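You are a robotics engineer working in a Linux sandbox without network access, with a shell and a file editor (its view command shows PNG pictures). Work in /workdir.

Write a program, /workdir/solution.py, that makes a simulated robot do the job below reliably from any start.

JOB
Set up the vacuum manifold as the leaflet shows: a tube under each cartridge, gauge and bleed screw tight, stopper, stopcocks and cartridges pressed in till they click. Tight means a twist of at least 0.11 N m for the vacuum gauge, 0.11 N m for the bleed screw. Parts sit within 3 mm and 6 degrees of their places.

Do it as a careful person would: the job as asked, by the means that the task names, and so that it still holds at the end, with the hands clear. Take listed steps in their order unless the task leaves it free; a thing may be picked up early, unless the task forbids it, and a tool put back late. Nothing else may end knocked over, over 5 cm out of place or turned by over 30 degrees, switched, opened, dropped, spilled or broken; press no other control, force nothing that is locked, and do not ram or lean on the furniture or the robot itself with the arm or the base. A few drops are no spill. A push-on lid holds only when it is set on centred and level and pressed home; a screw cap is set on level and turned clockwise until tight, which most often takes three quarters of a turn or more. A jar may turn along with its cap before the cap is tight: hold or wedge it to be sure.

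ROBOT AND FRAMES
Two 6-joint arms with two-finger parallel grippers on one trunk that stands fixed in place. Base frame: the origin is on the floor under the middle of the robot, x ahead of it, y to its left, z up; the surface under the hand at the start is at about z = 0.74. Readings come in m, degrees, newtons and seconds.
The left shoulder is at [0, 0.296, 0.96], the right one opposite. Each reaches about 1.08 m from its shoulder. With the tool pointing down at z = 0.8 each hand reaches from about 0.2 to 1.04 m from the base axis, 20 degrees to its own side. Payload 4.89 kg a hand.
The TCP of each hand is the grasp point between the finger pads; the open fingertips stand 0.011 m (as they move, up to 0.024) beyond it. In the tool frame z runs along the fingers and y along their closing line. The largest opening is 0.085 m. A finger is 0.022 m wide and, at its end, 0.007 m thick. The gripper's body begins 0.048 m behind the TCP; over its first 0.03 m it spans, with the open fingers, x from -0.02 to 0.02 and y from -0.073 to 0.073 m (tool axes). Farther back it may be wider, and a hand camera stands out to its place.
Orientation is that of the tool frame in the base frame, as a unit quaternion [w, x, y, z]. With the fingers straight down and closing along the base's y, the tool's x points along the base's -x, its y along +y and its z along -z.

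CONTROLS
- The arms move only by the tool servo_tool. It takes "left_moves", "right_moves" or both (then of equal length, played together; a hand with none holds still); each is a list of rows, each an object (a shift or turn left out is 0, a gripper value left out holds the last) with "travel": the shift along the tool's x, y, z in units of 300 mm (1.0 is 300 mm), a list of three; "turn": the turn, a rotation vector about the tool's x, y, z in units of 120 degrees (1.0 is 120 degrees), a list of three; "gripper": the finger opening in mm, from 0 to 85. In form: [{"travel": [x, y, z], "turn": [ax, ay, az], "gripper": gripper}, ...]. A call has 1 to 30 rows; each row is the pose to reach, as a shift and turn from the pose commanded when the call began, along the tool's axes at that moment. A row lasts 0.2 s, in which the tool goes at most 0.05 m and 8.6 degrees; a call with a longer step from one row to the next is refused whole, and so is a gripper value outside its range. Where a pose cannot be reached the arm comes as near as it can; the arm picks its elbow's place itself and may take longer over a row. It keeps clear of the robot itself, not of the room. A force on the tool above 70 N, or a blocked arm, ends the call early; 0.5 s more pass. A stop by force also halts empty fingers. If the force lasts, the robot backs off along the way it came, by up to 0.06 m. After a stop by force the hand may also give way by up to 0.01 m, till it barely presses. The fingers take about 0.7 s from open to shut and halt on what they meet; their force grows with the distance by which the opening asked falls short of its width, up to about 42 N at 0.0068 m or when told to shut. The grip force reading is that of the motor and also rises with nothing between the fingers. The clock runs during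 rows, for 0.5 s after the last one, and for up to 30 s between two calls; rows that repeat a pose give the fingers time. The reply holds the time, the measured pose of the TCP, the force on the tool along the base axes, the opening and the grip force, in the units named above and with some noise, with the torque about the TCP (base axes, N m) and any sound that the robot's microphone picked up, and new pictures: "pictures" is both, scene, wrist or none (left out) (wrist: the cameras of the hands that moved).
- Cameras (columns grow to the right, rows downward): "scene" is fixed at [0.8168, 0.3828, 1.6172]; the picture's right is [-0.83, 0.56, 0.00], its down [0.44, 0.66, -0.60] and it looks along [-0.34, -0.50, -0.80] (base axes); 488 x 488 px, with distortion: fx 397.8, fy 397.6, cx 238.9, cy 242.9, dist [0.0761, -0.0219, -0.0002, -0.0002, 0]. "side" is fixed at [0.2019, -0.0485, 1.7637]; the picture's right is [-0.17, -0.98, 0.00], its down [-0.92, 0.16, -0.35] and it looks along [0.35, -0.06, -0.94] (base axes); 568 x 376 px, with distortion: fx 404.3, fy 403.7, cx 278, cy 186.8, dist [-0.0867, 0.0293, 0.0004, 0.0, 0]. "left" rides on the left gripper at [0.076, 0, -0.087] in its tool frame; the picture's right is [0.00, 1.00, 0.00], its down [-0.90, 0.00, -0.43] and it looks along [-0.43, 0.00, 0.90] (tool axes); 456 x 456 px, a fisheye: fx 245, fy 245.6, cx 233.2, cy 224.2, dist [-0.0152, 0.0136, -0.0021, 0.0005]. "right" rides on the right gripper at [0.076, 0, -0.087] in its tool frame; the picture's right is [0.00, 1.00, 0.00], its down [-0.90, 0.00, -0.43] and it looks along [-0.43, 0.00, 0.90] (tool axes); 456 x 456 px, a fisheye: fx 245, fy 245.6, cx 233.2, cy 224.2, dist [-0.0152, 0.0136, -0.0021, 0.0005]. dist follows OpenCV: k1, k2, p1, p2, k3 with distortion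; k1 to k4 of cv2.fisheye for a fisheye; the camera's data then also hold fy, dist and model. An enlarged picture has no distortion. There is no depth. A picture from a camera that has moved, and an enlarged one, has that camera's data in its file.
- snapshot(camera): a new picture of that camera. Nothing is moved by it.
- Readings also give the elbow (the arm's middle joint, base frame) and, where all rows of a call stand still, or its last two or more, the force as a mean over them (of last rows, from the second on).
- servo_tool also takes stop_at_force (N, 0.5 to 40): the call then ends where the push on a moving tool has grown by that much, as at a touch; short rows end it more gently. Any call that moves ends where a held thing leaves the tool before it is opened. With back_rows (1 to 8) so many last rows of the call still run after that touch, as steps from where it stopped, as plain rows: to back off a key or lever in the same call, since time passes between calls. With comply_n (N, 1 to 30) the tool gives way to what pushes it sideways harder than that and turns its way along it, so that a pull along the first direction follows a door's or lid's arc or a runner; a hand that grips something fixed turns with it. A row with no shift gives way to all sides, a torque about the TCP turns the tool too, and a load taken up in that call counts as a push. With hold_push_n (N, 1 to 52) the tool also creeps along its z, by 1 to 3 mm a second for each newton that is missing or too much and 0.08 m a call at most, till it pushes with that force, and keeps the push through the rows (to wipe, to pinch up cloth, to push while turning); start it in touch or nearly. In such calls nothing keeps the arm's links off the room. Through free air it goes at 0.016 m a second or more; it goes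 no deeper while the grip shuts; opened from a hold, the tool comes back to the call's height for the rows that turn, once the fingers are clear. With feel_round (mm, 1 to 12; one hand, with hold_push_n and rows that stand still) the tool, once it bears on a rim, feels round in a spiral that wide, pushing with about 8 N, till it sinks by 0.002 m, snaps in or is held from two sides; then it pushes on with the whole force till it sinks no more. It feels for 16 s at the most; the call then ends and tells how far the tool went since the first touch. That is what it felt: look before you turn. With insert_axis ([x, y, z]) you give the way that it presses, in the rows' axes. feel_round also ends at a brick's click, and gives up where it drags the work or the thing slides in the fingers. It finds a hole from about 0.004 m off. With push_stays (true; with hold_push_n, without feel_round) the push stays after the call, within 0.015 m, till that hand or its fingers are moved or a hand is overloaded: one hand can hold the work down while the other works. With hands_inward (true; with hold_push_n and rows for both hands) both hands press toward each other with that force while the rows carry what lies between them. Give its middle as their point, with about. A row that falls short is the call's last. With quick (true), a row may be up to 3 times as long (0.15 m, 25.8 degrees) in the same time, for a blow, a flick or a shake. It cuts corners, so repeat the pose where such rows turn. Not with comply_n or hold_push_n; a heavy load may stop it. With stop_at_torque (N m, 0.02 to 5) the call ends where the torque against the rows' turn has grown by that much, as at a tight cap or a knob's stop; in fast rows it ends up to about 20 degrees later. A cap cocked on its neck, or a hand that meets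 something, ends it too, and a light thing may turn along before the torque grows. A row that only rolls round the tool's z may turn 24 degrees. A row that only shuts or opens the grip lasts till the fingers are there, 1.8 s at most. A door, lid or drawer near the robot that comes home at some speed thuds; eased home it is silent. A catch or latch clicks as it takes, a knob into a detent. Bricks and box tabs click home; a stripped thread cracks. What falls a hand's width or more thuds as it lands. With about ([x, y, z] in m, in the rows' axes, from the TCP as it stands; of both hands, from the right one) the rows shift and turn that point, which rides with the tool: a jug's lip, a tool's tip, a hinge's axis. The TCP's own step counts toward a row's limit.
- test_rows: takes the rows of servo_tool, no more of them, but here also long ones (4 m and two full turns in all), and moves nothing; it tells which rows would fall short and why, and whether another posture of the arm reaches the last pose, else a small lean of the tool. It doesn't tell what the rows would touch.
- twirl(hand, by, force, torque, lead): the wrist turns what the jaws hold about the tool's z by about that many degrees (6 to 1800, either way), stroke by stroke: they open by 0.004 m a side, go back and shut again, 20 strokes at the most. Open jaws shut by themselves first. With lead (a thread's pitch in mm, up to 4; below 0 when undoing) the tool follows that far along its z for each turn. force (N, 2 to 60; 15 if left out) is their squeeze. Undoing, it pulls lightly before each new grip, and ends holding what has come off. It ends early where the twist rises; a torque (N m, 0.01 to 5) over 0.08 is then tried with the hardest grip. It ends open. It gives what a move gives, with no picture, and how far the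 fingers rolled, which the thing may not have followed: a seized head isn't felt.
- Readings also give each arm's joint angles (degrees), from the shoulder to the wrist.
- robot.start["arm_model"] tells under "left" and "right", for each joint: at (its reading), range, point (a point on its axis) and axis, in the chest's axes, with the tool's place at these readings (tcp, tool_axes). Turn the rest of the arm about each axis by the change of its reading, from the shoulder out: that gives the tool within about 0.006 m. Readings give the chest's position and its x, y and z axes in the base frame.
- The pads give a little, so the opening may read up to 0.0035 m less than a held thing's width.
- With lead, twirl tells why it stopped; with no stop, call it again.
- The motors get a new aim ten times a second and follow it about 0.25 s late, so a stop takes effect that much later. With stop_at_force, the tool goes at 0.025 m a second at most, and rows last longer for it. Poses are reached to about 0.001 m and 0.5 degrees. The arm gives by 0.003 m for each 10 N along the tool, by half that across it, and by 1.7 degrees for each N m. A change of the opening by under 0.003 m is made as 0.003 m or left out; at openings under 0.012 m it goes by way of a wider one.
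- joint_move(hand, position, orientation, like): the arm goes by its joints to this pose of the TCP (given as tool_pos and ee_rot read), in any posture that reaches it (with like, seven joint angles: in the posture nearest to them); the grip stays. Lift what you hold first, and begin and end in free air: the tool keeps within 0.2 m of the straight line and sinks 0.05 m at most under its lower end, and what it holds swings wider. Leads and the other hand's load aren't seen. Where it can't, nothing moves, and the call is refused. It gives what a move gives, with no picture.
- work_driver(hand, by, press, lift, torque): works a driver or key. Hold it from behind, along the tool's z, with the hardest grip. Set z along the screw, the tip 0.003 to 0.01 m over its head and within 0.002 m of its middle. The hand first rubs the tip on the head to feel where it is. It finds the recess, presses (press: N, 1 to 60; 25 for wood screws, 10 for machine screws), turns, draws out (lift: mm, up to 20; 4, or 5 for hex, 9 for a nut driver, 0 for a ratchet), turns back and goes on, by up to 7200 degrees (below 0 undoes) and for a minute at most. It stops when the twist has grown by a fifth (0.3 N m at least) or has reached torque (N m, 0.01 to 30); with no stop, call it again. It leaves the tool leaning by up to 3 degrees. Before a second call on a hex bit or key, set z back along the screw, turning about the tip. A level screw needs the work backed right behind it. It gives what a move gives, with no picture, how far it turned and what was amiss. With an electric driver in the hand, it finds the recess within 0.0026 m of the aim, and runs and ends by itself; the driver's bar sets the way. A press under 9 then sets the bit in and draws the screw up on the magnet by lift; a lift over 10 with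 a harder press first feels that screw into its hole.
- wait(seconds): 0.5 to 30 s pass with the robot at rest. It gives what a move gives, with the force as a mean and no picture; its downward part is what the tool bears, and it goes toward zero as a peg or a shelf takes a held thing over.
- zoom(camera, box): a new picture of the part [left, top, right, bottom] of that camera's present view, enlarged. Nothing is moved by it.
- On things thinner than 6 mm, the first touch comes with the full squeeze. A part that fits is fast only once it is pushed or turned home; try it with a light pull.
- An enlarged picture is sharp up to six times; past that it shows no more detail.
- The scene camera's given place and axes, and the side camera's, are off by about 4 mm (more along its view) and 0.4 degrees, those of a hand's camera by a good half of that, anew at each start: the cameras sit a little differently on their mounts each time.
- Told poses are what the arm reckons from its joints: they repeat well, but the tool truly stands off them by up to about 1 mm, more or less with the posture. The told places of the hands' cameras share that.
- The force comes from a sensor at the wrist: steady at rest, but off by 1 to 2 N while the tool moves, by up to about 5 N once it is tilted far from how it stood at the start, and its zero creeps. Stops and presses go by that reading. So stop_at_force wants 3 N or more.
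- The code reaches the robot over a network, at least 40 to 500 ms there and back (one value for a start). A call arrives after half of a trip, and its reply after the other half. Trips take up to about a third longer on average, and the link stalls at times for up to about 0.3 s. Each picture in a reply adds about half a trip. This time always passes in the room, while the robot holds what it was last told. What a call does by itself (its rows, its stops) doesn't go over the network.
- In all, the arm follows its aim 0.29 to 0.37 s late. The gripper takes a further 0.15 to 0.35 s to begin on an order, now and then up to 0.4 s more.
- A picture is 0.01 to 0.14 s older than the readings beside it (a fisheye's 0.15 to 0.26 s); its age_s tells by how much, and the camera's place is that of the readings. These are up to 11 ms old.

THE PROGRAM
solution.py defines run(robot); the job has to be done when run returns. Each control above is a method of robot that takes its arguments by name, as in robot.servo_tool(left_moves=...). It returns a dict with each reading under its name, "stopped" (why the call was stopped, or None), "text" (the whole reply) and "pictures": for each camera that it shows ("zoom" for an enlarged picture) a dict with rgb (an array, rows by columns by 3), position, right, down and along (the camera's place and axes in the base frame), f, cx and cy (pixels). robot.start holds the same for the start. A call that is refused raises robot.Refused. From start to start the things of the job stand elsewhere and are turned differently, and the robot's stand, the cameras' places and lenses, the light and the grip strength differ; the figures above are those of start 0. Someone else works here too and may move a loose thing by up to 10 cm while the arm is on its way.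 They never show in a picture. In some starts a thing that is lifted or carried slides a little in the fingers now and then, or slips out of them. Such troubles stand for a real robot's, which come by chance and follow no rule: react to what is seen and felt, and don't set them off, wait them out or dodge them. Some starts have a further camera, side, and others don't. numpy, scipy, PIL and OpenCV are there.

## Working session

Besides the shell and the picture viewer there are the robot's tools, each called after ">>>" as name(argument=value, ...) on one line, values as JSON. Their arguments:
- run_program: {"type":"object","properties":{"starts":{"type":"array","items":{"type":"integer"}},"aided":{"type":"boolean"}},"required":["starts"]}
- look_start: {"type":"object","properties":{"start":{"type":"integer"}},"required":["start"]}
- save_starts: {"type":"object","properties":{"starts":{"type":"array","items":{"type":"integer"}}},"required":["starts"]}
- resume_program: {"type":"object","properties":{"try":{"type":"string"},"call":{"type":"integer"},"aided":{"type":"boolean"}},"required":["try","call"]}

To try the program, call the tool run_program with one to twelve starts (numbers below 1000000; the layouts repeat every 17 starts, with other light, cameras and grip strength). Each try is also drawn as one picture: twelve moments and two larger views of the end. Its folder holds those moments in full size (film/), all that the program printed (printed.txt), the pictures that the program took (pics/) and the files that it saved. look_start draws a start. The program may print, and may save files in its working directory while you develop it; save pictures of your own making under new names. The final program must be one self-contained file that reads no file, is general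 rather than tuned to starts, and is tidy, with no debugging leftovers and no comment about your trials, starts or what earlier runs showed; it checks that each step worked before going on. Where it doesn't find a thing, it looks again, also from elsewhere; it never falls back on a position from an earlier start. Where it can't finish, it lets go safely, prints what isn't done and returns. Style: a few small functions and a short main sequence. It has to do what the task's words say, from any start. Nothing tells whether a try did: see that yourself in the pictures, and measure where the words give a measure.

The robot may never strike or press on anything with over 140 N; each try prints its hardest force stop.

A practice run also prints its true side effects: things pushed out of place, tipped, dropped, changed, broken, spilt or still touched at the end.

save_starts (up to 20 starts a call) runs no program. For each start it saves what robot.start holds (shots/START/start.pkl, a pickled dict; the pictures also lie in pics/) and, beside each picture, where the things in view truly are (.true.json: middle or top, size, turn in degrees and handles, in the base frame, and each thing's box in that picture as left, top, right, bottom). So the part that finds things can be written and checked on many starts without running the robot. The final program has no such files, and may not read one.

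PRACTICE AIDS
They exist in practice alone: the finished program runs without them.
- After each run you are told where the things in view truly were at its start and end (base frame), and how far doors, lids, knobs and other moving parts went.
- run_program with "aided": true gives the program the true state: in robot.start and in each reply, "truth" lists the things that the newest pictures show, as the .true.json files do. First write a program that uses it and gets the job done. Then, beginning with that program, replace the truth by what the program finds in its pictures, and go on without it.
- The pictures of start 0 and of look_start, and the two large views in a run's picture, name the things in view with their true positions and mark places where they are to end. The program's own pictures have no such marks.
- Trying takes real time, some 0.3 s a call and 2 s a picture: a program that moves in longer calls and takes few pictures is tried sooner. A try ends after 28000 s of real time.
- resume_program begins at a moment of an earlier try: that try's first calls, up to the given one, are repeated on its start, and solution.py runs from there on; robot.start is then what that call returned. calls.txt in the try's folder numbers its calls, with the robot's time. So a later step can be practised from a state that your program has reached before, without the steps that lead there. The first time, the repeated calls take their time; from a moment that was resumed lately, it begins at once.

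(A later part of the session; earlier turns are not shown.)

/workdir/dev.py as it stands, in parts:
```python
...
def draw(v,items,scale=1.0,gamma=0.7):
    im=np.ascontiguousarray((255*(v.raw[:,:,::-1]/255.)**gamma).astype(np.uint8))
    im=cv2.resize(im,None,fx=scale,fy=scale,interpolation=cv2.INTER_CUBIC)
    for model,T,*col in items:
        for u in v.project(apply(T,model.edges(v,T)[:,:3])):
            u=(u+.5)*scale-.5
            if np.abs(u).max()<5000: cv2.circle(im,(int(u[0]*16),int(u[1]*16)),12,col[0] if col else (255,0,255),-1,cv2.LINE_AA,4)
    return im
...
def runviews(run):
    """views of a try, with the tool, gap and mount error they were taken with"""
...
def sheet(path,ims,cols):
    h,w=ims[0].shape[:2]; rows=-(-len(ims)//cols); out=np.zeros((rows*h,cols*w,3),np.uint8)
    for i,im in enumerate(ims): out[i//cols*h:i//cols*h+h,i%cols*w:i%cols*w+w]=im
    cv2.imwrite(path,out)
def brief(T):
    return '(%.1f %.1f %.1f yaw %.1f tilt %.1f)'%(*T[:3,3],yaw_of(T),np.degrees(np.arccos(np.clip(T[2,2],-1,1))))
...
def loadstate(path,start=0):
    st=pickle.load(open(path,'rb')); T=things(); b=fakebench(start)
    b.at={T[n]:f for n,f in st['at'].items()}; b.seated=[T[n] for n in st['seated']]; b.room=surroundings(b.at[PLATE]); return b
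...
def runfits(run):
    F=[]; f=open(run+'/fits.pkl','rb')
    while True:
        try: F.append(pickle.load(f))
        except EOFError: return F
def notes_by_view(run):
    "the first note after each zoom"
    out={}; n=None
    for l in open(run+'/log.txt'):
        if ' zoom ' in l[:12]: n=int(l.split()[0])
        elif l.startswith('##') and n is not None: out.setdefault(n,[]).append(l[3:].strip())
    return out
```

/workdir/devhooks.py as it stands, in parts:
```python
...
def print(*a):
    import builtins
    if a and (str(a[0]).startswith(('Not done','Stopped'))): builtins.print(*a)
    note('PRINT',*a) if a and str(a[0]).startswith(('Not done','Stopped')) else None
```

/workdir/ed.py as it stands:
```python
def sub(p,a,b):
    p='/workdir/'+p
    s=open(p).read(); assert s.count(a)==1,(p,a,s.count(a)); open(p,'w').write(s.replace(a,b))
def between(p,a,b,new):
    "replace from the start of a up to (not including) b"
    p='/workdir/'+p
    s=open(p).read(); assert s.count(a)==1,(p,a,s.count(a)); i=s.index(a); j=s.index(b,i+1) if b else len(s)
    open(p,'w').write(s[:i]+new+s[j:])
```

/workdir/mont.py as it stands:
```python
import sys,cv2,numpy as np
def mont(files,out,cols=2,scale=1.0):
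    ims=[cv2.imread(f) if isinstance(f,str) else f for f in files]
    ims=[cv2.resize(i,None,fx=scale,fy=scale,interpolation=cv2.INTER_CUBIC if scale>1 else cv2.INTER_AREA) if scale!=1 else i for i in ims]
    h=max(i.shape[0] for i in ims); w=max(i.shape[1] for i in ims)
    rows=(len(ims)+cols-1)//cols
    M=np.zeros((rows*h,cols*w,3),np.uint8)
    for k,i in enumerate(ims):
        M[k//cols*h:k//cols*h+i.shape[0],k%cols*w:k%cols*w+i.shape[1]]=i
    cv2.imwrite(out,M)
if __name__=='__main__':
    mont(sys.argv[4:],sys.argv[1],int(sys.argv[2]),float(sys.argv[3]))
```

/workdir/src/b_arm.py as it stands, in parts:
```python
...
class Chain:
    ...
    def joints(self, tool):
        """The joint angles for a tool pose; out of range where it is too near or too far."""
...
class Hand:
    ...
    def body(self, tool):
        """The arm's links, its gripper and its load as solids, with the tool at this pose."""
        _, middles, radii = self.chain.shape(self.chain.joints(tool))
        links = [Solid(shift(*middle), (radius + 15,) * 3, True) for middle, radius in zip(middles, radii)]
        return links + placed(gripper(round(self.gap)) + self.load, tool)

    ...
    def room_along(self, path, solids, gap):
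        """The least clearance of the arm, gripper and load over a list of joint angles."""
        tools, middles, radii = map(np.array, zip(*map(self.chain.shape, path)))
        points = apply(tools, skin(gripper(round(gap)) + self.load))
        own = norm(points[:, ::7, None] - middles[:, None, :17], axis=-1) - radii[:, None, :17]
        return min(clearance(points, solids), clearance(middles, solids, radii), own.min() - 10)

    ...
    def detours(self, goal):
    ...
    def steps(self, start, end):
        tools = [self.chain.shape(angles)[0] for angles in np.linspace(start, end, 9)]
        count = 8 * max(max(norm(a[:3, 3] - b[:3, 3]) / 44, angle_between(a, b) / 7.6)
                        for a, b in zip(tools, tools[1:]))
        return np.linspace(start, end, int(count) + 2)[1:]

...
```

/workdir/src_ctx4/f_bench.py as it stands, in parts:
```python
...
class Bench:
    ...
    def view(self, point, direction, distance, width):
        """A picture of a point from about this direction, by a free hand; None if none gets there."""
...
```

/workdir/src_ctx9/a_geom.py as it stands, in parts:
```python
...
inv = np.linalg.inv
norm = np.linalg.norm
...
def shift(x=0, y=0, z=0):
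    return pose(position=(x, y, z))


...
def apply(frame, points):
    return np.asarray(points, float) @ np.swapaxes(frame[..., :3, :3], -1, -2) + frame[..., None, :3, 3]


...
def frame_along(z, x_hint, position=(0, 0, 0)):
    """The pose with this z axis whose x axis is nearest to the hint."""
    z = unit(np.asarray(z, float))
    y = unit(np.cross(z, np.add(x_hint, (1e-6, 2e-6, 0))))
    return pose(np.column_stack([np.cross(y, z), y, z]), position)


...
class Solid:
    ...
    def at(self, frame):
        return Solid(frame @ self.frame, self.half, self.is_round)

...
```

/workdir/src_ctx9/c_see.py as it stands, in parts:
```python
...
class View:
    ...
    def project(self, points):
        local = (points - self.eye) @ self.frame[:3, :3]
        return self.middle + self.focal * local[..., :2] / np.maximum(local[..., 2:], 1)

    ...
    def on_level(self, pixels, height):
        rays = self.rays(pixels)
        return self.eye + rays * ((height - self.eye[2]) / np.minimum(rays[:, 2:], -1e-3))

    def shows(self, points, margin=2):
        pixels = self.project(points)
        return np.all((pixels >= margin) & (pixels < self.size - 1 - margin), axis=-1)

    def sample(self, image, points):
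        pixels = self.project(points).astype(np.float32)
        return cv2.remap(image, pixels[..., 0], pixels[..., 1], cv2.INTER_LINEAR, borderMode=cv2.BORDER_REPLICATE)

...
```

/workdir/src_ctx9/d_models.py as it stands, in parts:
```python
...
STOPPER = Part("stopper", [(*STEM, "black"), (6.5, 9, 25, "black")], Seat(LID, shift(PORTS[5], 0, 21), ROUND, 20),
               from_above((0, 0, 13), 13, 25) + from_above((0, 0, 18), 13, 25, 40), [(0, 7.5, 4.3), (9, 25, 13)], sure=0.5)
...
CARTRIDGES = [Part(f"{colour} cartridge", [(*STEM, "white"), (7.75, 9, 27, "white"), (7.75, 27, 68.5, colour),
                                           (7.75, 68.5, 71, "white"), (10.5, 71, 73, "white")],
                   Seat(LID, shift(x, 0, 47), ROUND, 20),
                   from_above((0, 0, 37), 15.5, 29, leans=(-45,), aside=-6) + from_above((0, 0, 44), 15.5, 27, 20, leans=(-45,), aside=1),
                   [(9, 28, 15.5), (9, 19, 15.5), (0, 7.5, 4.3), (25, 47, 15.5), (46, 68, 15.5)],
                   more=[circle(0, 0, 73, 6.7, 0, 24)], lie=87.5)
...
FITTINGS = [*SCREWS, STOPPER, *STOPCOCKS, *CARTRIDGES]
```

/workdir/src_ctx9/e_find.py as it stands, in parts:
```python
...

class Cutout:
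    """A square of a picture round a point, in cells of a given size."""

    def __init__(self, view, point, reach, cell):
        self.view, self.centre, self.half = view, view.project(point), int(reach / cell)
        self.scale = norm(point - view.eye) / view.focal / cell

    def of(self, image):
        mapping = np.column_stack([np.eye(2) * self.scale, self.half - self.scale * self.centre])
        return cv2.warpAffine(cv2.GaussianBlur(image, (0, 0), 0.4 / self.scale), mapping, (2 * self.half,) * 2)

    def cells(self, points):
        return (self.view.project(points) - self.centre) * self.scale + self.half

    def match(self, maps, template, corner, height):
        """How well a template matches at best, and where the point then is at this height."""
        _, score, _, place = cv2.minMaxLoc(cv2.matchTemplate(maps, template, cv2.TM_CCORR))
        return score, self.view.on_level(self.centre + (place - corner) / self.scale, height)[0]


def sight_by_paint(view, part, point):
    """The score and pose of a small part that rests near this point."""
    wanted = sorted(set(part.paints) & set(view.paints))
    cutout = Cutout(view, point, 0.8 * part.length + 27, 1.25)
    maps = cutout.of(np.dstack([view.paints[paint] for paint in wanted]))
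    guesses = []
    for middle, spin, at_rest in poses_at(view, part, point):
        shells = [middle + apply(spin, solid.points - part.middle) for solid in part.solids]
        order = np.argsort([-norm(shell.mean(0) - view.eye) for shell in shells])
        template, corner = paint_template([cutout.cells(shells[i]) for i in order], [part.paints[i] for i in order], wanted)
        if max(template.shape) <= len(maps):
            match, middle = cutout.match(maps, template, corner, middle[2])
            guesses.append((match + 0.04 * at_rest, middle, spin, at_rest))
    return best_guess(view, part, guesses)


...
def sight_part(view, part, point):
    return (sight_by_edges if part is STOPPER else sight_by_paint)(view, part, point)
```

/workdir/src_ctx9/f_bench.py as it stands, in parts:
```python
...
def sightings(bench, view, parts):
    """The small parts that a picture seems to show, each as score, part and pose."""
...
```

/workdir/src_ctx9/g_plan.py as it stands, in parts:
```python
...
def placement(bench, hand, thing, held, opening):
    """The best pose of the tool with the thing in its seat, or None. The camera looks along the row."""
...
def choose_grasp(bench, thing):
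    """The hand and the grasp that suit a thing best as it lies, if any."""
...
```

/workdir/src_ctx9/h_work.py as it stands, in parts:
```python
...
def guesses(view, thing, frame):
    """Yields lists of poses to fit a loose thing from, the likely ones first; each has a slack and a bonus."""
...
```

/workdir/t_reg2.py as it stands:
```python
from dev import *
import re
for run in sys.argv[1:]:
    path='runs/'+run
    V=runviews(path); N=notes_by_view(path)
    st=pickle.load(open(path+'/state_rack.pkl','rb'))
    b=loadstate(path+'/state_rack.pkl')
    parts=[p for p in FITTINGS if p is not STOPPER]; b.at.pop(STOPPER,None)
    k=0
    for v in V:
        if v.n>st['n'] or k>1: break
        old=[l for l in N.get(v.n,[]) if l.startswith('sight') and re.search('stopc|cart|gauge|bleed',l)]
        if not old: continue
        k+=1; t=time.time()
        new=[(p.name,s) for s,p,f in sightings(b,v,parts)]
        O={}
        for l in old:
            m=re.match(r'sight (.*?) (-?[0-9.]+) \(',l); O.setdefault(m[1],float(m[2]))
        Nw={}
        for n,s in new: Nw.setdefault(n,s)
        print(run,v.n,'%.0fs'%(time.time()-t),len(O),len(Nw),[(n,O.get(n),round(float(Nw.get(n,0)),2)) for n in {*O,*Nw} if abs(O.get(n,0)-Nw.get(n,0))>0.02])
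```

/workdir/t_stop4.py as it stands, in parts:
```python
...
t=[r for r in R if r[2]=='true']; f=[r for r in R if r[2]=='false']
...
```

```bash
cd /workdir; ./tr 031 | cut -c1-300; for s in 53 50 51 45; do tail -4 runs/031_start$s/log.txt | cut -c1-150; done; cat > t_tmp.py <<'EOF'
from dev import *
ims=[]
for s in (53,50,51,45):
    v=runviews('runs/031_start%d'%s)[-1]; print(v.n,v.focal,v.size,v.middle,v.distance,v.eye,v.frame[:3,2]); ims.append(cv2.resize(draw(v,[]),(360,360)))
sheet('v/a.png',ims,4)
EOF
python3 t_tmp.py
```

```text
S27 (L10): 
S29 (L12): gauge: ~ gone@182 | red cartridge: ~ gone@466 | blue cartridge: ~ did not click@570, ~ gone@574 | purple cartridge: left arm has no free way@616 x3
S30 (L13): bleed screw: ~ gone@214
S38 (L4): gauge: ~ gone@191 | red stopcock: no grasp reaches ~@326 x2
S42 (L8): rack: ~ caught on its way in@70 x3 | lid: ~ slipped@288 | gauge: ~ slipped@325 | stopper: ~ has swung in fingers@419 | red stopcock: ~ slipped@445 x2 | purple stopcock: no grasp reaches ~@663
S43 (L9): stopper: ~ did not click@278 | green stopcock: ~ gone@396 x2
S45 (L11): 
S49 (L15): 
S50 (L16): 
S51 (L0): 
S53 (L2): 
S54 (L3): stopper: ~ has swung in fingers@280, ~ does not sit right@296 | blue stopcock: ~ does not sit right@464
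23 42.1s r servo moves=15 -> (854.3 -444.4 1047.2 yaw -179.8 tilt 176.1) gap 85.1 F[ 0.1  0.  -0.4] T[-0.02  0.02  0.  ]  
24 zoom r f=258
25 zoom r f=788
26 zoom r f=269
23 zoom r f=644
24 zoom r f=520
25 zoom r f=500
26 zoom r f=576
20 zoom r f=259
21 zoom r f=549
22 zoom r f=699
23 zoom r f=536
20 45.0s l servo moves=14 -> (400.1 340.0 1200.0 yaw 180.0 tilt 179.7) gap 85.3 F[0.  0.  0.2] T[-0.02  0.   -0.02]  
21 49.1s r servo moves=15 -> (854.2 -444.9 1047.3 yaw -180.0 tilt 176.0) gap 85.3 F[ 0.2 -0.1 -0.4] T[ 0.01  0.03 -0.01]  
22 zoom r f=256
23 zoom r f=268
26 269.3 [456 456] [-121.7  577.3] 534.806612881241 [ 785.56 -444.43 1136.09] [ 0.37  0.   -0.93]
26 576.5 [456 456] [-59.3 860.1] 487.6634329451931 [ 734.21 -395.93 1143.27] [ 0.32  0.18 -0.93]
23 535.6 [456 456] [-103.   836.2] 486.45903301149684 [ 736.71 -393.25 1136.07] [ 0.31  0.19 -0.93]
23 268.4 [456 456] [-119.7  575.3] 516.4479698914171 [ 782.49 -446.29 1136.59] [ 0.37  0.   -0.93]
```

View /workdir/v/a.png

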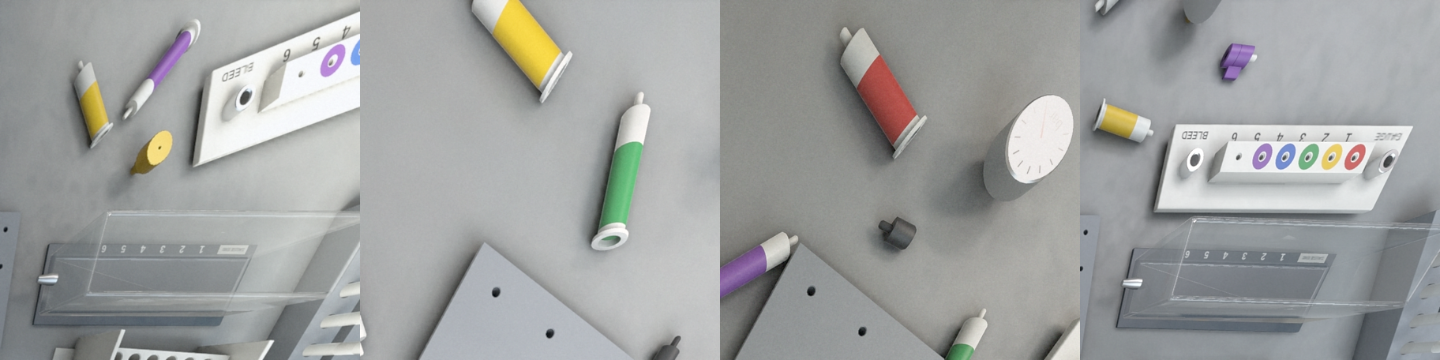

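```bash
cd /workdir; cat > /tmp/e5.py <<'EOF'
from ed import *
between('src/e_find.py','class Cutout:','def sight_by_paint(view, part, point):','''class Cutout:
    """A square of a picture round a point, as seen square on, in cells of a given size."""

    def __init__(self, view, point, reach, cell):
        self.view, self.half, self.zoom = view, int(reach / cell), norm(point - view.eye) / cell
        self.frame = frame_along(point - view.eye, view.frame[:3, 0], view.eye)
        self.grid = self.points(np.indices((2 * self.half,) * 2).T)

    def points(self, cells):
        return apply(self.frame, np.insert(cells - self.half + 0.0, 2, self.zoom, axis=-1))

    def cells(self, points):
        local = apply(inv(self.frame), points)
        return local[:, :2] / local[:, 2:] * self.zoom + self.half

    def of(self, image):
        return self.view.sample(cv2.GaussianBlur(image, (0, 0), 0.4 * self.view.focal / self.zoom), self.grid)

    def match(self, maps, template, corner, height):
        """How well a template matches at best, and where the point then is at this height."""
        if max(template.shape) > len(maps):
            return 0, None
        maps = np.atleast_3d(maps) * self.view.shows(self.grid)[..., None]
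        _, score, _, place = cv2.minMaxLoc(cv2.matchTemplate(maps, template, cv2.TM_CCORR))
        return score, self.view.on_level(self.view.project(self.points(place - corner[None] + self.half)), height)[0]


''')
sub('src/e_find.py','''        if max(template.shape) <= len(maps):
            match, middle = cutout.match(maps, template, corner, middle[2])
            guesses.append((match + 0.04 * at_rest, middle, spin, at_rest))
''','''        match, middle = cutout.match(maps, template, corner, middle[2])
        guesses.append((match + 0.04 * at_rest, middle, spin, at_rest))
''')
sub('src/e_find.py','''        maps = np.atleast_3d(maps) * self.view.shows(self.grid)[..., None]
''','')
sub('src/e_find.py','''        return self.view.sample(cv2.GaussianBlur(image, (0, 0), 0.4 * self.view.focal / self.zoom), self.grid)
''','''        cut = self.view.sample(cv2.GaussianBlur(image, (0, 0), 0.4 * self.view.focal / self.zoom), self.grid)
        return (cut.T * self.view.shows(self.grid, 0).T).T
''')
EOF
python3 /tmp/e5.py; cat t_stop4.py; python3 t_reg2.py 030_start22 030_start28 030_start33 030_start36 & python3 t_reg2.py 030_start23 030_start26 030_start32 030_start34; wait
```

```text
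from dev import *
import multiprocessing as mp, os
for k,v in os.environ.items():
    if k in ('CELL','KK','DK','SG','PW','UP'): globals()[k]=float(v); sys.modules['dev'].__dict__[k]=float(v)
S=[s for s in pickle.load(open('stopset.pkl','rb')) if s[2]!='unsure']
S=[s for i,s in enumerate(S) if '030_start36' in s[0] or i%3==0]
def job(run):
    V={v.n:v for v in runviews(run)}; out=[]
    for r,n,kind,s,f in S:
        if r!=run: continue
        v=V[n]; lvl=740 if kind=='false' or tilt_of(f)>20 else f[2,3]+9
        sc,g=sight_part(v,STOPPER,v.on_level(v.size/2,lvl)[0])
        ok=g is not None and norm(middle_of(STOPPER,g)-middle_of(STOPPER,f))<4 and g[:3,2]@f[:3,2]>0.9
        out.append((run,n,kind,sc,ok,g))
    return out
with mp.Pool(2) as p: R=sum(p.map(job,sorted({s[0] for s in S})),[])
t=[r for r in R if r[2]=='true']; f=[r for r in R if r[2]=='false']
print('true ok',sum(r[4] for r in t),'of',len(t),'scores',np.percentile([r[3] for r in t if r[4]],[0,5,20,50]))
print('missed',[(r[0][5:],r[1],round(r[3],2)) for r in t if not r[4]])
print('false',[(r[0][5:],r[1],round(r[3],2)) for r in sorted(f,key=lambda r:-r[3])[:8]],len(f))
030_start23 20 17s 8 8 [('red cartridge', 0.67, 0.74)]
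030_start23 22 20s 11 11 [('red cartridge', 0.54, 0.39), ('green cartridge', 0.41, 0.54), ('yellow stopcock', 0.8, 0.83), ('yellow cartridge', 0.7, 0.76), ('gauge', 0.45, 0.55)]
030_start26 20 14s 11 9 [('red cartridge', 0.75, 0.78), ('green cartridge', 0.59, 0.71), ('yellow stopcock', 0.69, 0.71), ('yellow cartridge', 0.38, 0.0), ('green stopcock', 0.63, 0.0), ('gauge', 0.28, 0.51)]
030_start26 22 17s 12 11 [('bleed screw', 0.42, 0.65), ('red cartridge', 0.64, 0.72), ('yellow stopcock', 0.6, 0.75), ('blue stopcock', 0.78, 0.76), ('yellow cartridge', 0.36, 0.0), ('gauge', 0.34, 0.59)]
030_start32 22 10s 8 9 [('yellow stopcock', None, 0.51)]
030_start32 24 15s 11 12 [('blue cartridge', 0.5, 0.47), ('purple stopcock', 0.68, 0.66), ('yellow stopcock', None, 0.48), ('green stopcock', 0.62, 0.59), ('gauge', 0.48, 0.34)]
030_start34 20 16s 11 11 [('blue cartridge', 0.7, 0.68), ('green cartridge', 0.63, 0.6), ('purple stopcock', 0.56, 0.54), ('gauge', 0.32, 0.36)]
030_start34 22 16s 11 11 [('green cartridge', 0.69, 0.72), ('purple cartridge', 0.7, 0.68), ('blue stopcock', 0.7, 0.78), ('gauge', 0.36, 0.54)]
030_start22 20 18s 10 10 [('purple cartridge', None, 0.41), ('yellow cartridge', 0.57, 0.74), ('blue cartridge', 0.54, 0.77), ('blue stopcock', 0.61, 0.0), ('red cartridge', 0.52, 0.54), ('gauge', 0.5, 0.52), ('yellow stopcock', 0.83, 0.85)]
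030_start22 22 19s 11 11 [('green stopcock', 0.59, 0.62), ('yellow cartridge', 0.5, 0.53), ('blue stopcock', 0.75, 0.73), ('red cartridge', 0.69, 0.77), ('gauge', 0.44, 0.49), ('yellow stopcock', 0.76, 0.79)]
030_start28 36 16s 10 10 [('green stopcock', 0.83, 0.81), ('yellow cartridge', 0.59, 0.62)]
030_start28 38 17s 10 10 [('green stopcock', 0.82, 0.78), ('yellow cartridge', 0.5, 0.63), ('green cartridge', 0.69, 0.71), ('blue cartridge', 0.39, 0.42), ('red cartridge', 0.75, 0.73)]
030_start33 22 18s 10 10 [('bleed screw', None, 0.55), ('yellow cartridge', 0.75, 0.78), ('green cartridge', 0.48, 0.68), ('purple stopcock', 0.62, 0.0), ('red cartridge', 0.73, 0.76)]
030_start33 24 17s 11 10 [('yellow cartridge', 0.51, 0.0), ('blue stopcock', 0.67, 0.7), ('red cartridge', 0.59, 0.75)]
030_start36 22 15s 9 10 [('purple cartridge', None, 0.44), ('green cartridge', 0.53, 0.44), ('blue cartridge', 0.43, 0.63), ('red cartridge', 0.77, 0.79), ('gauge', 0.38, 0.4), ('yellow stopcock', 0.48, 0.45)]
030_start36 24 16s 10 10 [('purple cartridge', 0.5, 0.47), ('yellow cartridge', None, 0.3), ('blue cartridge', 0.45, 0.69), ('blue stopcock', 0.55, 0.0), ('gauge', 0.42, 0.4)]
```

```bash
cd /workdir; python3 - <<'EOF'
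from ed import *
sub('src/e_find.py','local = apply(inv(self.frame), points)','local = (points - self.view.eye) @ self.frame[:3, :3]')
EOF
cat > t_tmp.py <<'EOF'
from dev import *
import cProfile,pstats
path='runs/030_start33'; v={v.n:v for v in runviews(path)}[22]; b=loadstate(path+'/state_rack.pkl'); parts=[p for p in FITTINGS if p is not STOPPER]
print([(t.name,brief(f)) for t,f in b.at.items() if 'purple' in t.name]); b.at.pop(STOPPER)
print([l for l in notes_by_view(path)[22] if 'purple' in l])
pr=cProfile.Profile(); pr.enable(); R=list(sightings(b,v,parts)); pr.disable()
print([(p.name,round(s,2),brief(f)) for s,p,f in R if 'purple' in p.name])
pstats.Stats(pr).sort_stats('tottime').print_stats(6)
for s in (53,50,51,45):
    v=runviews('runs/031_start%d'%s)[-1]; sc,f=sight_part(v,STOPPER,v.on_level(v.size/2,740)[0]); print(sc,f is not None and brief(f))
EOF
python3 t_tmp.py | grep -v '^$'; python3 t_stop4.py
```

```text
[('purple stopcock', '(855.7 -65.8 746.4 yaw 43.7 tilt 89.9)'), ('purple cartridge', '(735.6 -335.8 740.7 yaw 0.8 tilt 48.5)')]
['sight purple stopcock 0.62 (794.0 -325.7 743.5 yaw -49.6 tilt 73.1)', 'sight purple cartridge 0.62 (735.3 -335.0 740.5 yaw -0.2 tilt 48.1)']
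[('purple cartridge', np.float64(0.62), '(735.3 -335.0 740.5 yaw -0.2 tilt 48.1)')]
         5245189 function calls in 19.859 seconds
   Ordered by: internal time
   List reduced from 293 to 6 due to restriction <6>
   ncalls  tottime  percall  cumtime  percall filename:lineno(function)
     8966   10.701    0.001   10.701    0.001 {matchTemplate}
   324941    1.006    0.000    1.006    0.000 {method 'reduce' of 'numpy.ufunc' objects}
     8966    0.632    0.000    1.697    0.000 /workdir/src/e_find.py:76(paint_template)
    53699    0.449    0.000    0.987    0.000 /workdir/src/a_geom.py:106(distance)
    51969    0.352    0.000    0.470    0.000 /workdir/src/a_geom.py:57(apply)
0.3792868966666325 (517.6 -85.7 746.5 yaw -160.8 tilt 90.0)
0 False
0.719158301299697 (496.3 -333.7 746.5 yaw -81.9 tilt 90.0)
0 False
true ok 62 of 63 scores [0.56 0.59 0.71 0.77]
missed [('028_start13', 780, np.float64(0.88))]
false [('023_start7', 413, np.float64(0.76)), ('028_start19', 284, np.float64(0.75)), ('028_start19', 344, np.float64(0.75)), ('028_start19', 310, np.float64(0.6)), ('030_start33', 330, np.float64(0.46)), ('030_start33', 354, np.float64(0.44)), ('030_start36', 412, np.float64(0.44)), ('028_start20', 253, np.float64(0.43))] 44
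```

```bash
cd /workdir; N=1 ./lg 031_start29 "===== blue cartridge" 44 170; echo; N=1 ./lg 031_start38 "===== red stopcock" 30 170; echo;  N=1 ./lg 031_start42 "===== rack" 40 170
```

```text
## ===== blue cartridge call 541 t 1399.10
## plan blue cartridge right seat w 15.50 less 0 room 12.06 (815.6 -210.5 767.0 102.1 139.3)
## measure blue cartridge 0.56 4 (803.3 -153.8 742.9 -78.0 83.7) was (803.1 -152.9 744.8 -78.5 85.7)
## plan blue cartridge right seat w 15.50 less 0 room 13.10 (815.9 -210.6 767.2 102.5 141.3)
## carrier lid 0.76 (704.7 -45.9 831.3 -88.4 0.0) d[1.9 -0.0 1.3 | -0.0 0.0 0.3] rivals 0.68 0.65
## held blue cartridge 0.51 0.51 d[-0.1 -0.0 0.4 | 0.0 0.1 0.0] gap 15.20
## touch blue cartridge 7.93
## pressed blue cartridge 18 7.53 False
## touch blue cartridge -0.37
## pressed blue cartridge 18 -0.87 False
## pressed blue cartridge 18 -0.87 False
## pressed blue cartridge 26 -0.97 False
## touch None -5.27
## pressed top blue cartridge -5.27 False
## TROUBLE the blue cartridge did not click
## plan blue cartridge right seat w 15.50 less 0 room 10.94 (702.2 -74.4 936.6 -103.4 135.0)
## measure blue cartridge 0.37 43 (861.6 236.8 886.5 161.3 88.0) was (705.2 -61.9 878.3 76.6 0.0)
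## TROUBLE the blue cartridge is not where it was
## plan blue cartridge left seat w 15.50 less 0 room 53.30 (452.5 -254.9 768.6 29.6 137.8)
## measure blue cartridge 0.64 4 (504.7 -226.0 747.5 -150.6 87.1) was (504.2 -225.5 747.8 -150.4 87.2)
## plan blue cartridge left seat w 15.50 less 0 room 53.14 (452.9 -255.1 768.4 29.3 137.9)
## carrier lid 0.75 (705.5 -44.0 830.3 -88.6 0.0) d[-1.9 0.9 -1.0 | -0.0 0.0 -0.2] rivals 0.61 0.57
## held blue cartridge 0.57 0.57 d[-0.1 0.1 0.0 | 0.1 -0.2 -0.0] gap 15.60
## touch blue cartridge 6.83
## pressed blue cartridge 18 0.23 True
## seated blue cartridge 0.69 d[-0.5 0.1 0.6 | 0.0 -0.3 0.0]
## ===== purple cartridge call 605 t 1540.80
## plan purple cartridge left seat w 15.50 less 0 room 70.00 (504.6 -170.8 768.6 37.7 137.9)
## measure purple cartridge 0.52 43 (552.6 -133.6 747.1 -142.1 87.2) was (551.6 -134.5 747.8 -142.3 87.1)
## plan purple cartridge left seat w 15.50 less 0 room 70.00 (505.3 -169.8 767.8 37.5 137.8)
## TROUBLE the left arm has no free way
## TROUBLE the left arm has no free way
## TROUBLE the left arm has no free way
## plan purple cartridge left seat w 15.50 less 0 room 70.00 (465.3 -38.9 768.3 37.4 135.0)
## measure purple cartridge 0.61 4 (513.0 -1.4 748.0 -142.8 87.4) was (513.2 -2.1 750.5 127.5 90.0)
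## plan purple cartridge left seat w 15.50 less 0 room 70.00 (465.3 -37.1 768.6 36.8 137.6)
## carrier lid 0.67 (705.3 -42.7 830.3 -88.7 0.0) d[-1.2 -0.3 0.1 | -0.0 0.0 -0.1] rivals 0.62 0.60
## held purple cartridge 0.53 0.53 d[0.1 0.0 -0.1 | 0.0 -0.3 0.0] gap 15.20
## touch purple cartridge 9.75
## pressed purple cartridge 18 9.25 False
## touch purple cartridge 9.95
## pressed purple cartridge 18 0.25 True
## seated purple cartridge 0.63 d[-1.6 -1.0 1.1 | -0.0 -0.3 -0.0]
## PRINT Not done: nothing

## ===== red stopcock call 293 t 933.50
## plan red stopcock right pass w 4.30 less 0 room 18.35 (673.4 -412.2 767.3 -129.1 168.0)
## measure red stopcock 0.71 4 (674.7 -418.2 746.3 -40.4 89.7) was (674.6 -417.7 746.6 -39.1 90.0)
## plan red stopcock right shift w 35 less 0 room 21.25 (660.2 -428.8 766.0 -40.2 168.0)
## measure red stopcock 0.64 4 (675.6 -418.2 746.2 -39.8 90.0) was (674.7 -418.2 746.3 -40.4 89.7)
## plan red stopcock right pass w 4.30 less 0 room 18.65 (674.5 -412.7 766.9 -129.9 168.0)
## measure red stopcock 0.73 4 (674.7 -418.1 746.2 -41.0 88.4) was (675.6 -418.2 746.2 -39.8 90.0)
## plan red stopcock right shift w 35 less 0 room 23.60 (663.5 -430.8 767.0 -40.1 167.9)
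## measure red stopcock 0.67 4 (675.8 -418.2 746.3 -39.9 90.0) was (674.7 -418.1 746.2 -41.0 88.4)
## plan red stopcock right pass w 4.30 less 0 room 18.68 (674.7 -412.7 766.9 -129.9 168.0)
## measure red stopcock 0.71 4 (675.5 -418.3 745.0 -40.2 89.7) was (675.8 -418.2 746.3 -39.9 90.0)
## plan red stopcock right shift w 35 less 0 room 21.15 (661.1 -428.9 764.6 -40.0 168.0)
## measure red stopcock 0.67 4 (675.7 -418.2 746.5 -39.9 90.0) was (675.5 -418.3 745.0 -40.2 89.7)
## plan red stopcock right pass w 4.30 less 0 room 18.70 (674.5 -412.7 767.2 -129.9 168.0)
## measure red stopcock 0.67 4 (674.9 -418.4 746.0 -40.1 89.7) was (675.7 -418.2 746.5 -39.9 90.0)
## plan red stopcock right shift w 35 less 0 room 21.39 (660.5 -429.0 765.6 -40.0 168.0)
## measure red stopcock 0.67 4 (675.9 -418.3 746.1 -39.9 90.0) was (674.9 -418.4 746.0 -40.1 89.7)
## TROUBLE no grasp reaches the red stopcock
## plan red stopcock right pass w 4.30 less 0 room 18.76 (674.8 -412.8 766.8 -129.9 168.0)
## measure red stopcock 0.74 4 (675.0 -418.3 745.7 -40.9 88.7) was (675.9 -418.3 746.1 -39.9 90.0)
## plan red stopcock right shift w 35 less 0 room 21.09 (660.8 -428.6 765.6 -40.1 167.9)
## measure red stopcock 0.67 4 (675.8 -418.2 745.6 -39.7 90.0) was (675.0 -418.3 745.7 -40.9 88.7)
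## plan red stopcock right pass w 4.30 less 0 room 18.61 (674.7 -412.7 766.3 -129.7 168.0)
## measure red stopcock 0.71 4 (675.3 -418.1 745.2 -40.3 89.8) was (675.8 -418.2 745.6 -39.7 90.0)
## plan red stopcock right shift w 35 less 0 room 21.03 (660.9 -428.7 764.9 -40.2 168.0)
## measure red stopcock 0.65 4 (675.9 -418.3 746.0 -40.0 90.0) was (675.3 -418.1 745.2 -40.3 89.8)
## plan red stopcock right pass w 4.30 less 0 room 18.74 (674.8 -412.8 766.6 -130.0 168.0)
## measure red stopcock 0.68 4 (675.0 -418.0 745.6 -40.2 89.7) was (675.9 -418.3 746.0 -40.0 90.0)
## plan red stopcock right shift w 35 less 0 room 20.99 (660.7 -428.7 765.3 140.0 168.0)
## measure red stopcock 0.69 4 (675.1 -417.4 746.1 -40.3 89.9) was (675.0 -418.0 745.6 -40.2 89.7)

## ===== rack call 29 t 89.90
## plan rack right seat w 6 less 0 room 49.76 (819.0 -111.6 817.2 -0.7 180.0)
## measure rack 0.85 3 (824.1 -13.2 741.2 89.4 0.0) was (820.3 -10.6 740.0 89.3 0.0)
## plan rack right seat w 6 less 0 room 51.17 (823.0 -114.2 818.4 -0.6 180.0)
## carrier tank 0.63 (712.2 -41.0 734.6 -90.9 0.0) d[2.2 -0.8 -5.4 | -0.0 0.0 -0.5] rivals 0.28 0.37
## held rack 0.82 0.82 d[-0.3 -0.1 0.8 | 0.0 -0.5 0.0] gap 6.00
## touch rack -0.26
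## touch rack 7.70
## touch rack 9.80
## touch rack 7.30
## touch rack 8.30
## touch rack 10.10
## touch rack 10.60
## touch rack 8.00
## touch rack 10.40
## touch rack 7.70
## TROUBLE the rack caught on its way in
## carrier tank 0.50 (712.0 -39.9 733.9 -91.4 0.0) d[-1.1 -0.2 -0.6 | -0.0 0.0 -0.5] rivals 0.29 0.37
## held rack 0.83 0.83 d[-0.2 -0.3 0.2 | -0.1 -0.1 -0.0] gap 6.00
## touch rack 17.79
## touch rack 19.39
## touch rack -4.71
## touch rack 8.35
## touch rack 8.35
## touch rack 8.85
## touch rack 10.95
## touch rack 8.65
## touch rack 8.25
## touch rack 8.95
## touch rack 9.65
## touch rack 9.15
## TROUBLE the rack caught on its way in
## carrier tank 0.57 (713.0 -39.4 734.3 -91.1 0.0) d[-0.5 1.0 0.4 | -0.0 0.0 0.3] rivals 0.26 0.35
## held rack 0.84 0.84 d[-0.1 -0.2 -0.7 | -0.1 0.1 -0.0] gap 6.00
## touch rack -5.10
## touch rack 7.16
## touch rack 7.66
## touch rack 7.56
## touch rack 9.86
## touch rack 7.26
```

View /workdir/runs/031_start42/film.png

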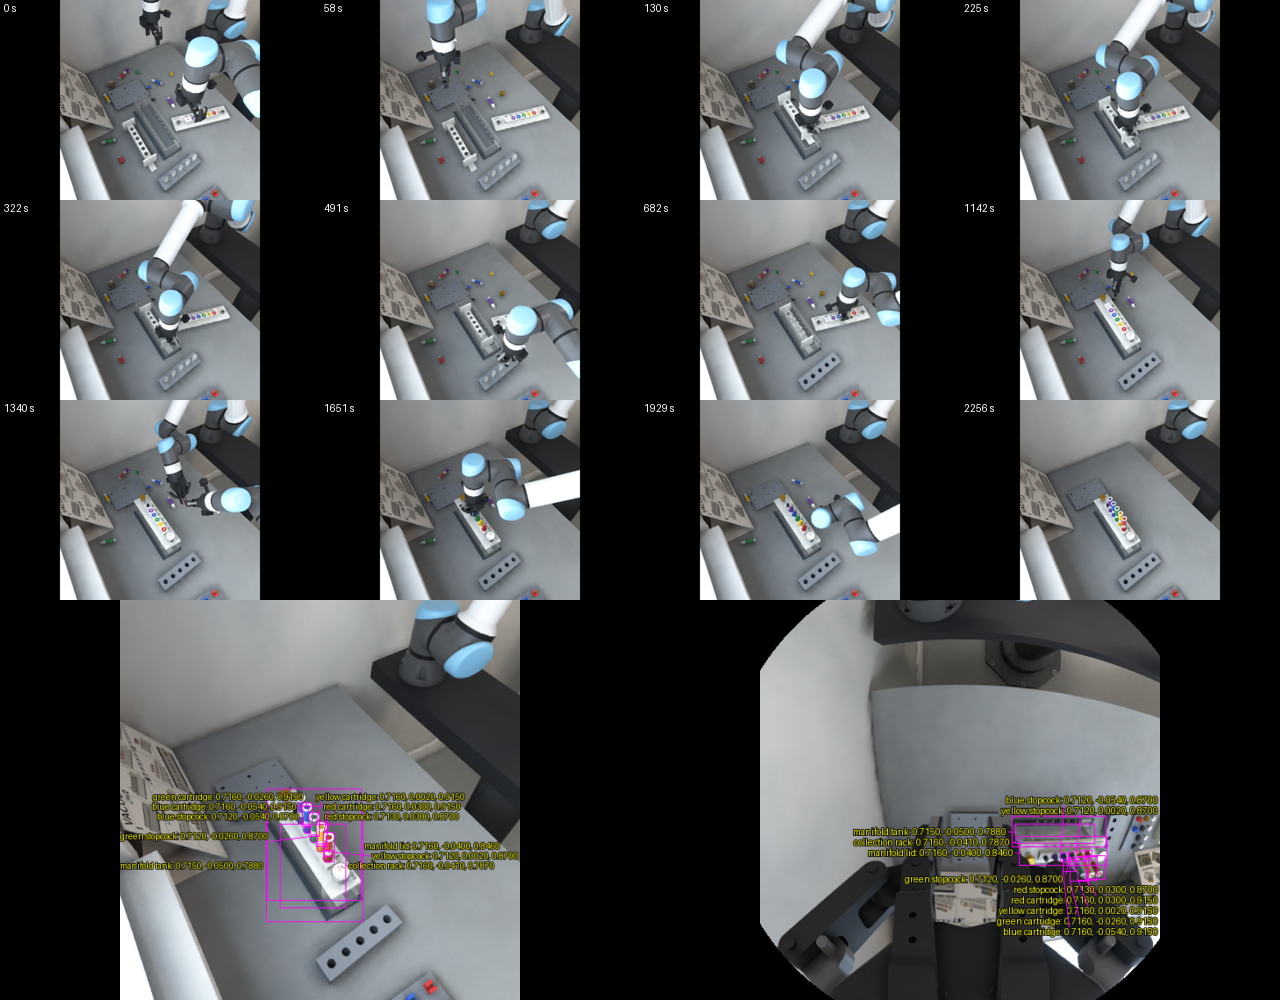

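```bash
cd /workdir; awk '/^55[0-9] |^56[0-9] |^570 /' runs/031_start29/log.txt | cut -c1-250; awk '/^61[0-9] /' runs/031_start29/log.txt | cut -c1-170; cat > t_tmp.py <<'EOF'
from dev import *
path='runs/031_start29'; b=loadstate(path+'/state_purple_cartridge.pkl',29); F=[r for r in runfits(path) if r['thing']=='purple cartridge']
th=CARTRIDGES[4]; b.at[th]=F[0]['frame']
hand,grasp=choose_grasp(b,th); print(hand.name,grasp.use)
tool=b.at[th]@grasp.pose; hand.held=inv(grasp.pose); hand.thing=th; hand.grasp=grasp; hand.gap=15.5; del b.at[th]
hand.tool=hand.aim=shift(z=14)@tool@shift(z=-45); print(brief(hand.tool),hand.chain.joints(hand.tool))
goal=shift(z=20)@placement(b,hand,th,hand.held,grasp.opening); print(brief(goal),hand.chain.joints(goal))
solids=b.solids()+hand.other.body(hand.other.tool)
print('start',hand.room_along([hand.chain.joints(hand.tool)],solids,15.5),'end',hand.room_along([hand.chain.joints(goal)],solids,15.5))
start,end=hand.chain.joints(hand.tool),hand.chain.joints(goal)
res=[]
for k,stops in enumerate(hand.detours(goal)):
    if all(map(hand.chain.reaches, stops)):
        corners = [start, *map(hand.chain.joints, stops), end]
        path = np.vstack([hand.steps(a, b) for a, b in zip(corners, corners[1:])])
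        rooms=[hand.room_along([q],solids,15.5) for q in path]; i=int(np.argmin(rooms))
        res.append((int(min(rooms)),k,i,len(path), int(hand.room_along(path,[],15.5))))
print(res[:18],sorted(res)[-5:],len(res))
EOF
python3 t_tmp.py
```

```text
550 1419.9s r servo moves=2 -> (815.7 -211.1 766.6 yaw 102.4 tilt 141.2) gap 15.2 F[-0.6  0.1 -2.3] T[0.18 0.   0.01]  
551 1421.3s r servo moves=3 -> (815.5 -211.0 780.8 yaw 102.4 tilt 141.2) gap 15.2 F[-0.9  0.5 -2.4] T[ 0.15 -0.03 -0.02]  
552 1423.3s r servo moves=6 -> (821.3 -238.3 816.0 yaw 102.4 tilt 141.2) gap 15.2 F[-0.8  0.7 -2.7] T[ 0.13 -0.03 -0.01]  
553 1427.2s r servo moves=14 -> (788.1 -159.6 950.2 yaw 173.3 tilt 141.0) gap 15.2 F[-0.7  0.3 -1.9] T[ 0.13 -0.05 -0.01]  
554 1430.8s r servo moves=14 -> (701.0 -75.3 957.4 yaw -103.8 tilt 135.1) gap 15.2 F[-1.   0.  -3.2] T[ 0.29 -0.14 -0.05]  
555 zoom r f=660
556 zoom r f=262
557 zoom r f=450
558 1433.7s r servo moves=3 -> (701.3 -77.0 952.1 yaw -103.8 tilt 135.1) gap 15.2 F[-1.  -0.4 -3.3] T[ 0.34 -0.13 -0.02]  
559 1436.0s r servo moves=15 stop_at_force=6 -> (701.6 -76.8 946.6 yaw -103.6 tilt 134.9) gap 15.2 F[-0.5  0.7 -2.8] T[ 0.34 -0.11 -0.02] stopped in row 8 (right hand): the force on the tool changed by as much as was asked; the commanded pose now lie
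560 1438.3s r servo moves=8 hold_push_n=18 insert_axis=[0.7077859798157191, -0.0003820431708783101, 0.706426826231364] -> (701.4 -77.4 946.2 yaw -102.8 tilt 134.3) gap 15.2 F[ 0.  -0.1 16.6] T[ 0.52 -0.2  -0.03]  
561 1440.3s r servo moves=6 -> (700.9 -78.1 949.1 yaw -104.2 tilt 135.7) gap 15.2 F[-0.9 -0.1 -3.4] T[ 0.3  -0.12  0.  ]  
562 1443.3s r servo moves=13 stop_at_force=6 -> (700.9 -78.8 938.3 yaw -104.2 tilt 135.7) gap 15.2 F[-0.3  0.1 -2.5] T[ 0.27 -0.06  0.01] stopped in row 11 (right hand): the force on the tool changed by as much as was asked; the commanded pose now li
563 1445.7s r servo moves=8 hold_push_n=18 insert_axis=[0.6981970985492745, -0.010945472736368256, 0.7158219109554776] -> (701.1 -79.4 937.8 yaw -103.9 tilt 134.9) gap 15.2 F[-4.2 -1.5 18.2] T[0.55 0.04 0.1 ]  
564 1448.1s r servo moves=8 hold_push_n=18 insert_axis=[0.708144438956203, -0.007021171501762846, 0.7060326881427991] -> (700.9 -79.2 937.8 yaw -103.7 tilt 135.0) gap 15.2 F[-3.1 -2.2 18.2] T[ 0.5  -0.08  0.03]  
565 1450.5s r servo moves=8 hold_push_n=26 insert_axis=[0.7075651080608265, -0.0029767114340327194, 0.7066418874110912] -> (701.1 -79.6 937.7 yaw -103.5 tilt 134.5) gap 15.2 F[-4.2 -2.6 26.1] T[ 0.65 -0.08  0.04]  
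566 1452.9s r servo moves=2 -> (701.2 -80.0 937.9 yaw -103.7 tilt 134.3) gap 27.2 F[-0.8  0.1 -3.3] T[ 0.31 -0.11 -0.02]  heard: thud
567 1455.1s r servo moves=7 -> (691.0 -122.7 970.7 yaw -104.0 tilt 135.7) gap 27.2 F[-0.4  0.2 -3.5] T[ 0.32 -0.06  0.02]  
568 1457.7s r servo moves=9 -> (704.7 -61.4 991.7 yaw -104.1 tilt 179.9) gap 0.0 F[ 0.2 -0.1  0.2] T[-0.02  0.03 -0.01]  
569 1461.9s r servo moves=17 stop_at_force=5 -> (706.0 -62.0 970.0 yaw -104.1 tilt 179.9) gap 0.0 F[0.  0.1 0.1] T[-0.06  0.01 -0.01]  
570 1464.3s r servo moves=8 -> (705.2 -61.4 1025.4 yaw -104.1 tilt 179.9) gap 0.0 F[ 0.4 -0.3 -0.3] T[ 0.    0.06 -0.01]  
610 zoom l f=639
611 1559.6s l servo moves=5 -> (481.8 -188.5 801.7 yaw 37.7 tilt 138.0) gap 27.2 F[ 0.5 -0.1 -1.9] T[ 0.11 -0.12  0.06]  
612 1562.0s l servo moves=8 stop_at_force=8 -> (501.6 -173.6 773.8 yaw 37.7 tilt 138.0) gap 27.2 F[ 0.  -0.1 -1.2] T[ 0.07 -0.11  0.04]  
613 1564.2s l servo moves=7 stop_at_force=6 -> (505.7 -170.5 767.9 yaw 37.6 tilt 137.5) gap 27.2 F[ 0.   0.3 -1.7] T[ 0.04 -0.14  0.  ]  
614 1565.8s l servo moves=2 -> (505.7 -170.5 767.9 yaw 37.6 tilt 137.5) gap 15.6 F[ 0.1  0.4 -1.7] T[ 0.04 -0.13 -0.01]  
615 1567.2s l servo moves=3 -> (505.7 -170.6 782.1 yaw 37.6 tilt 137.5) gap 15.6 F[ 0.8  0.  -2.2] T[ 0.11 -0.11  0.04]  
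616 1569.0s l servo moves=5 -> (481.1 -188.0 815.0 yaw 37.6 tilt 137.5) gap 15.6 F[ 0.7  0.4 -2.5] T[ 0.1  -0.14  0.  ]  
617 1601.0s l servo moves=6 -> (466.0 -39.0 808.2 yaw 37.4 tilt 134.8) gap 15.6 F[ 0.4 -0.1 -1.8] T[ 0.13 -0.13  0.04]  
618 1606.3s l servo moves=24 stop_at_force=4 -> (466.3 -39.5 768.4 yaw 37.4 tilt 134.8) gap 15.6 F[ 0.   0.1 -1.7] T[ 0.07 -0.16  0.  ] stopped in row 23 (left hand): the
619 1607.9s l servo moves=2 -> (466.3 -39.5 768.5 yaw 37.4 tilt 134.8) gap 27.2 F[ 0.3  0.2 -1.6] T[ 0.09 -0.12  0.02]  
left seat
(481.3 -188.1 815.1 yaw 37.5 tilt 137.8) [ 57.46  51.27  73.53 120.39 132.04 -83.4 ]
(698.0 -101.6 957.7 yaw -118.6 tilt 135.0) [ 41.55  61.19  30.86  79.44 133.57 107.99]
start 31.896521868372645 end 6.703606936843695
[(1, 0, 6, 27, 1), (-4, 1, 8, 31, 1), (1, 2, 6, 28, 1), (-4, 3, 8, 32, 1), (-39, 4, 9, 32, 1), (1, 5, 6, 29, 1), (-38, 6, 7, 34, 1), (-40, 7, 8, 33, 1), (5, 10, 33, 35, 40), (2, 11, 32, 35, 17), (2, 12, 37, 40, 40), (-5, 13, 40, 42, 26), (-37, 15, 6, 46, 26), (-5, 17, 44, 46, 40), (-35, 18, 16, 35, 2), (-7, 19, 26, 32, 1), (-29, 20, 12, 37, 2), (-27, 21, 20, 35, 3)] [(3, 141, 9, 33, 3), (3, 142, 11, 38, 3), (4, 36, 9, 37, 4), (4, 112, 9, 36, 4), (5, 10, 33, 35, 40)] 112
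```

```bash
cd /workdir; K=0.8 python3 mfits.py 031_start29:543,545,557; awk '/^54[0-9] /' runs/031_start29/log.txt | cut -c1-150; cat mfits.py | head -30
```

```text
540 1399.1s l servo moves=7 -> (690.1 -84.2 975.4 yaw -103.0 tilt 137.4) gap 29.2 F[ 0.3 -0.2 -1.2] T[ 0.19 -0.02  0.04]  
541 zoom l f=660
542 1404.7s l servo moves=21 -> (401.4 339.9 1200.8 yaw 180.0 tilt 179.7) gap 29.2 F[ 0.  -0.7  0.2] T[ 0.13 -0.01  0.  ]  
543 1409.2s r servo moves=18 -> (821.7 -240.6 800.8 yaw 101.7 tilt 139.4) gap 37.2 F[-0.8  0.4 -2.3] T[ 0.17 -0.03 -0.02]  
544 zoom r f=621
545 1411.1s r servo moves=4 -> (818.8 -227.7 831.5 yaw 101.7 tilt 139.4) gap 37.2 F[-1.   0.1 -2.4] T[ 0.2  -0.04 -0.05]  
546 zoom r f=716
547 1413.8s r servo moves=4 -> (821.6 -239.1 801.8 yaw 102.4 tilt 141.2) gap 27.2 F[-0.4  0.6 -1.9] T[0.08 0.02 0.02]  
548 1416.2s r servo moves=8 stop_at_force=8 -> (816.8 -216.4 773.1 yaw 102.4 tilt 141.2) gap 27.2 F[-0.7  0.1 -2. ] T[ 0.15 -0.03 -0.01]  
549 1418.3s r servo moves=7 stop_at_force=6 -> (815.7 -211.0 766.6 yaw 102.4 tilt 141.2) gap 27.2 F[-1.  -0.1 -2. ] T[ 0.19 -0.05 -0.04]  
"""python3 mfits.py run:n,n run:n ... : fits of several runs on one sheet; env K=scale, R=1 raw too"""
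from dev import *
import os
T=things(); ims=[]; K=float(os.environ.get('K',.8))
for arg in sys.argv[1:]:
    run,ns=arg.split(':'); run='runs/'+run; V={v.n:v for v in runviews(run)}
    F=[]; f=open(run+'/fits.pkl','rb')
    while True:
        try: F.append(pickle.load(f))
        except EOFError: break
    for n in map(int,ns.split(',')):
        v=V[n]; items=[(T[r['thing']],r['frame']) for r in F if n in r['views']]
        for it in ([items,[]] if os.environ.get('R') else [items]):
            im=draw(v,it,K,.75); im=cv2.resize(im,(int(456*K),)*2); cv2.putText(im,run.split('start')[1]+':'+str(n),(5,20),0,.7,(0,255,255),2); ims.append(im)
sheet('v/a.png',ims,min(len(ims),int(1850/456/K)))Traceback (most recent call last):
  File "/workdir/mfits.py", line 12, in <module>
    v=V[n]; items=[(T[r['thing']],r['frame']) for r in F if n in r['views']]
      ~^^^
KeyError: 543
```

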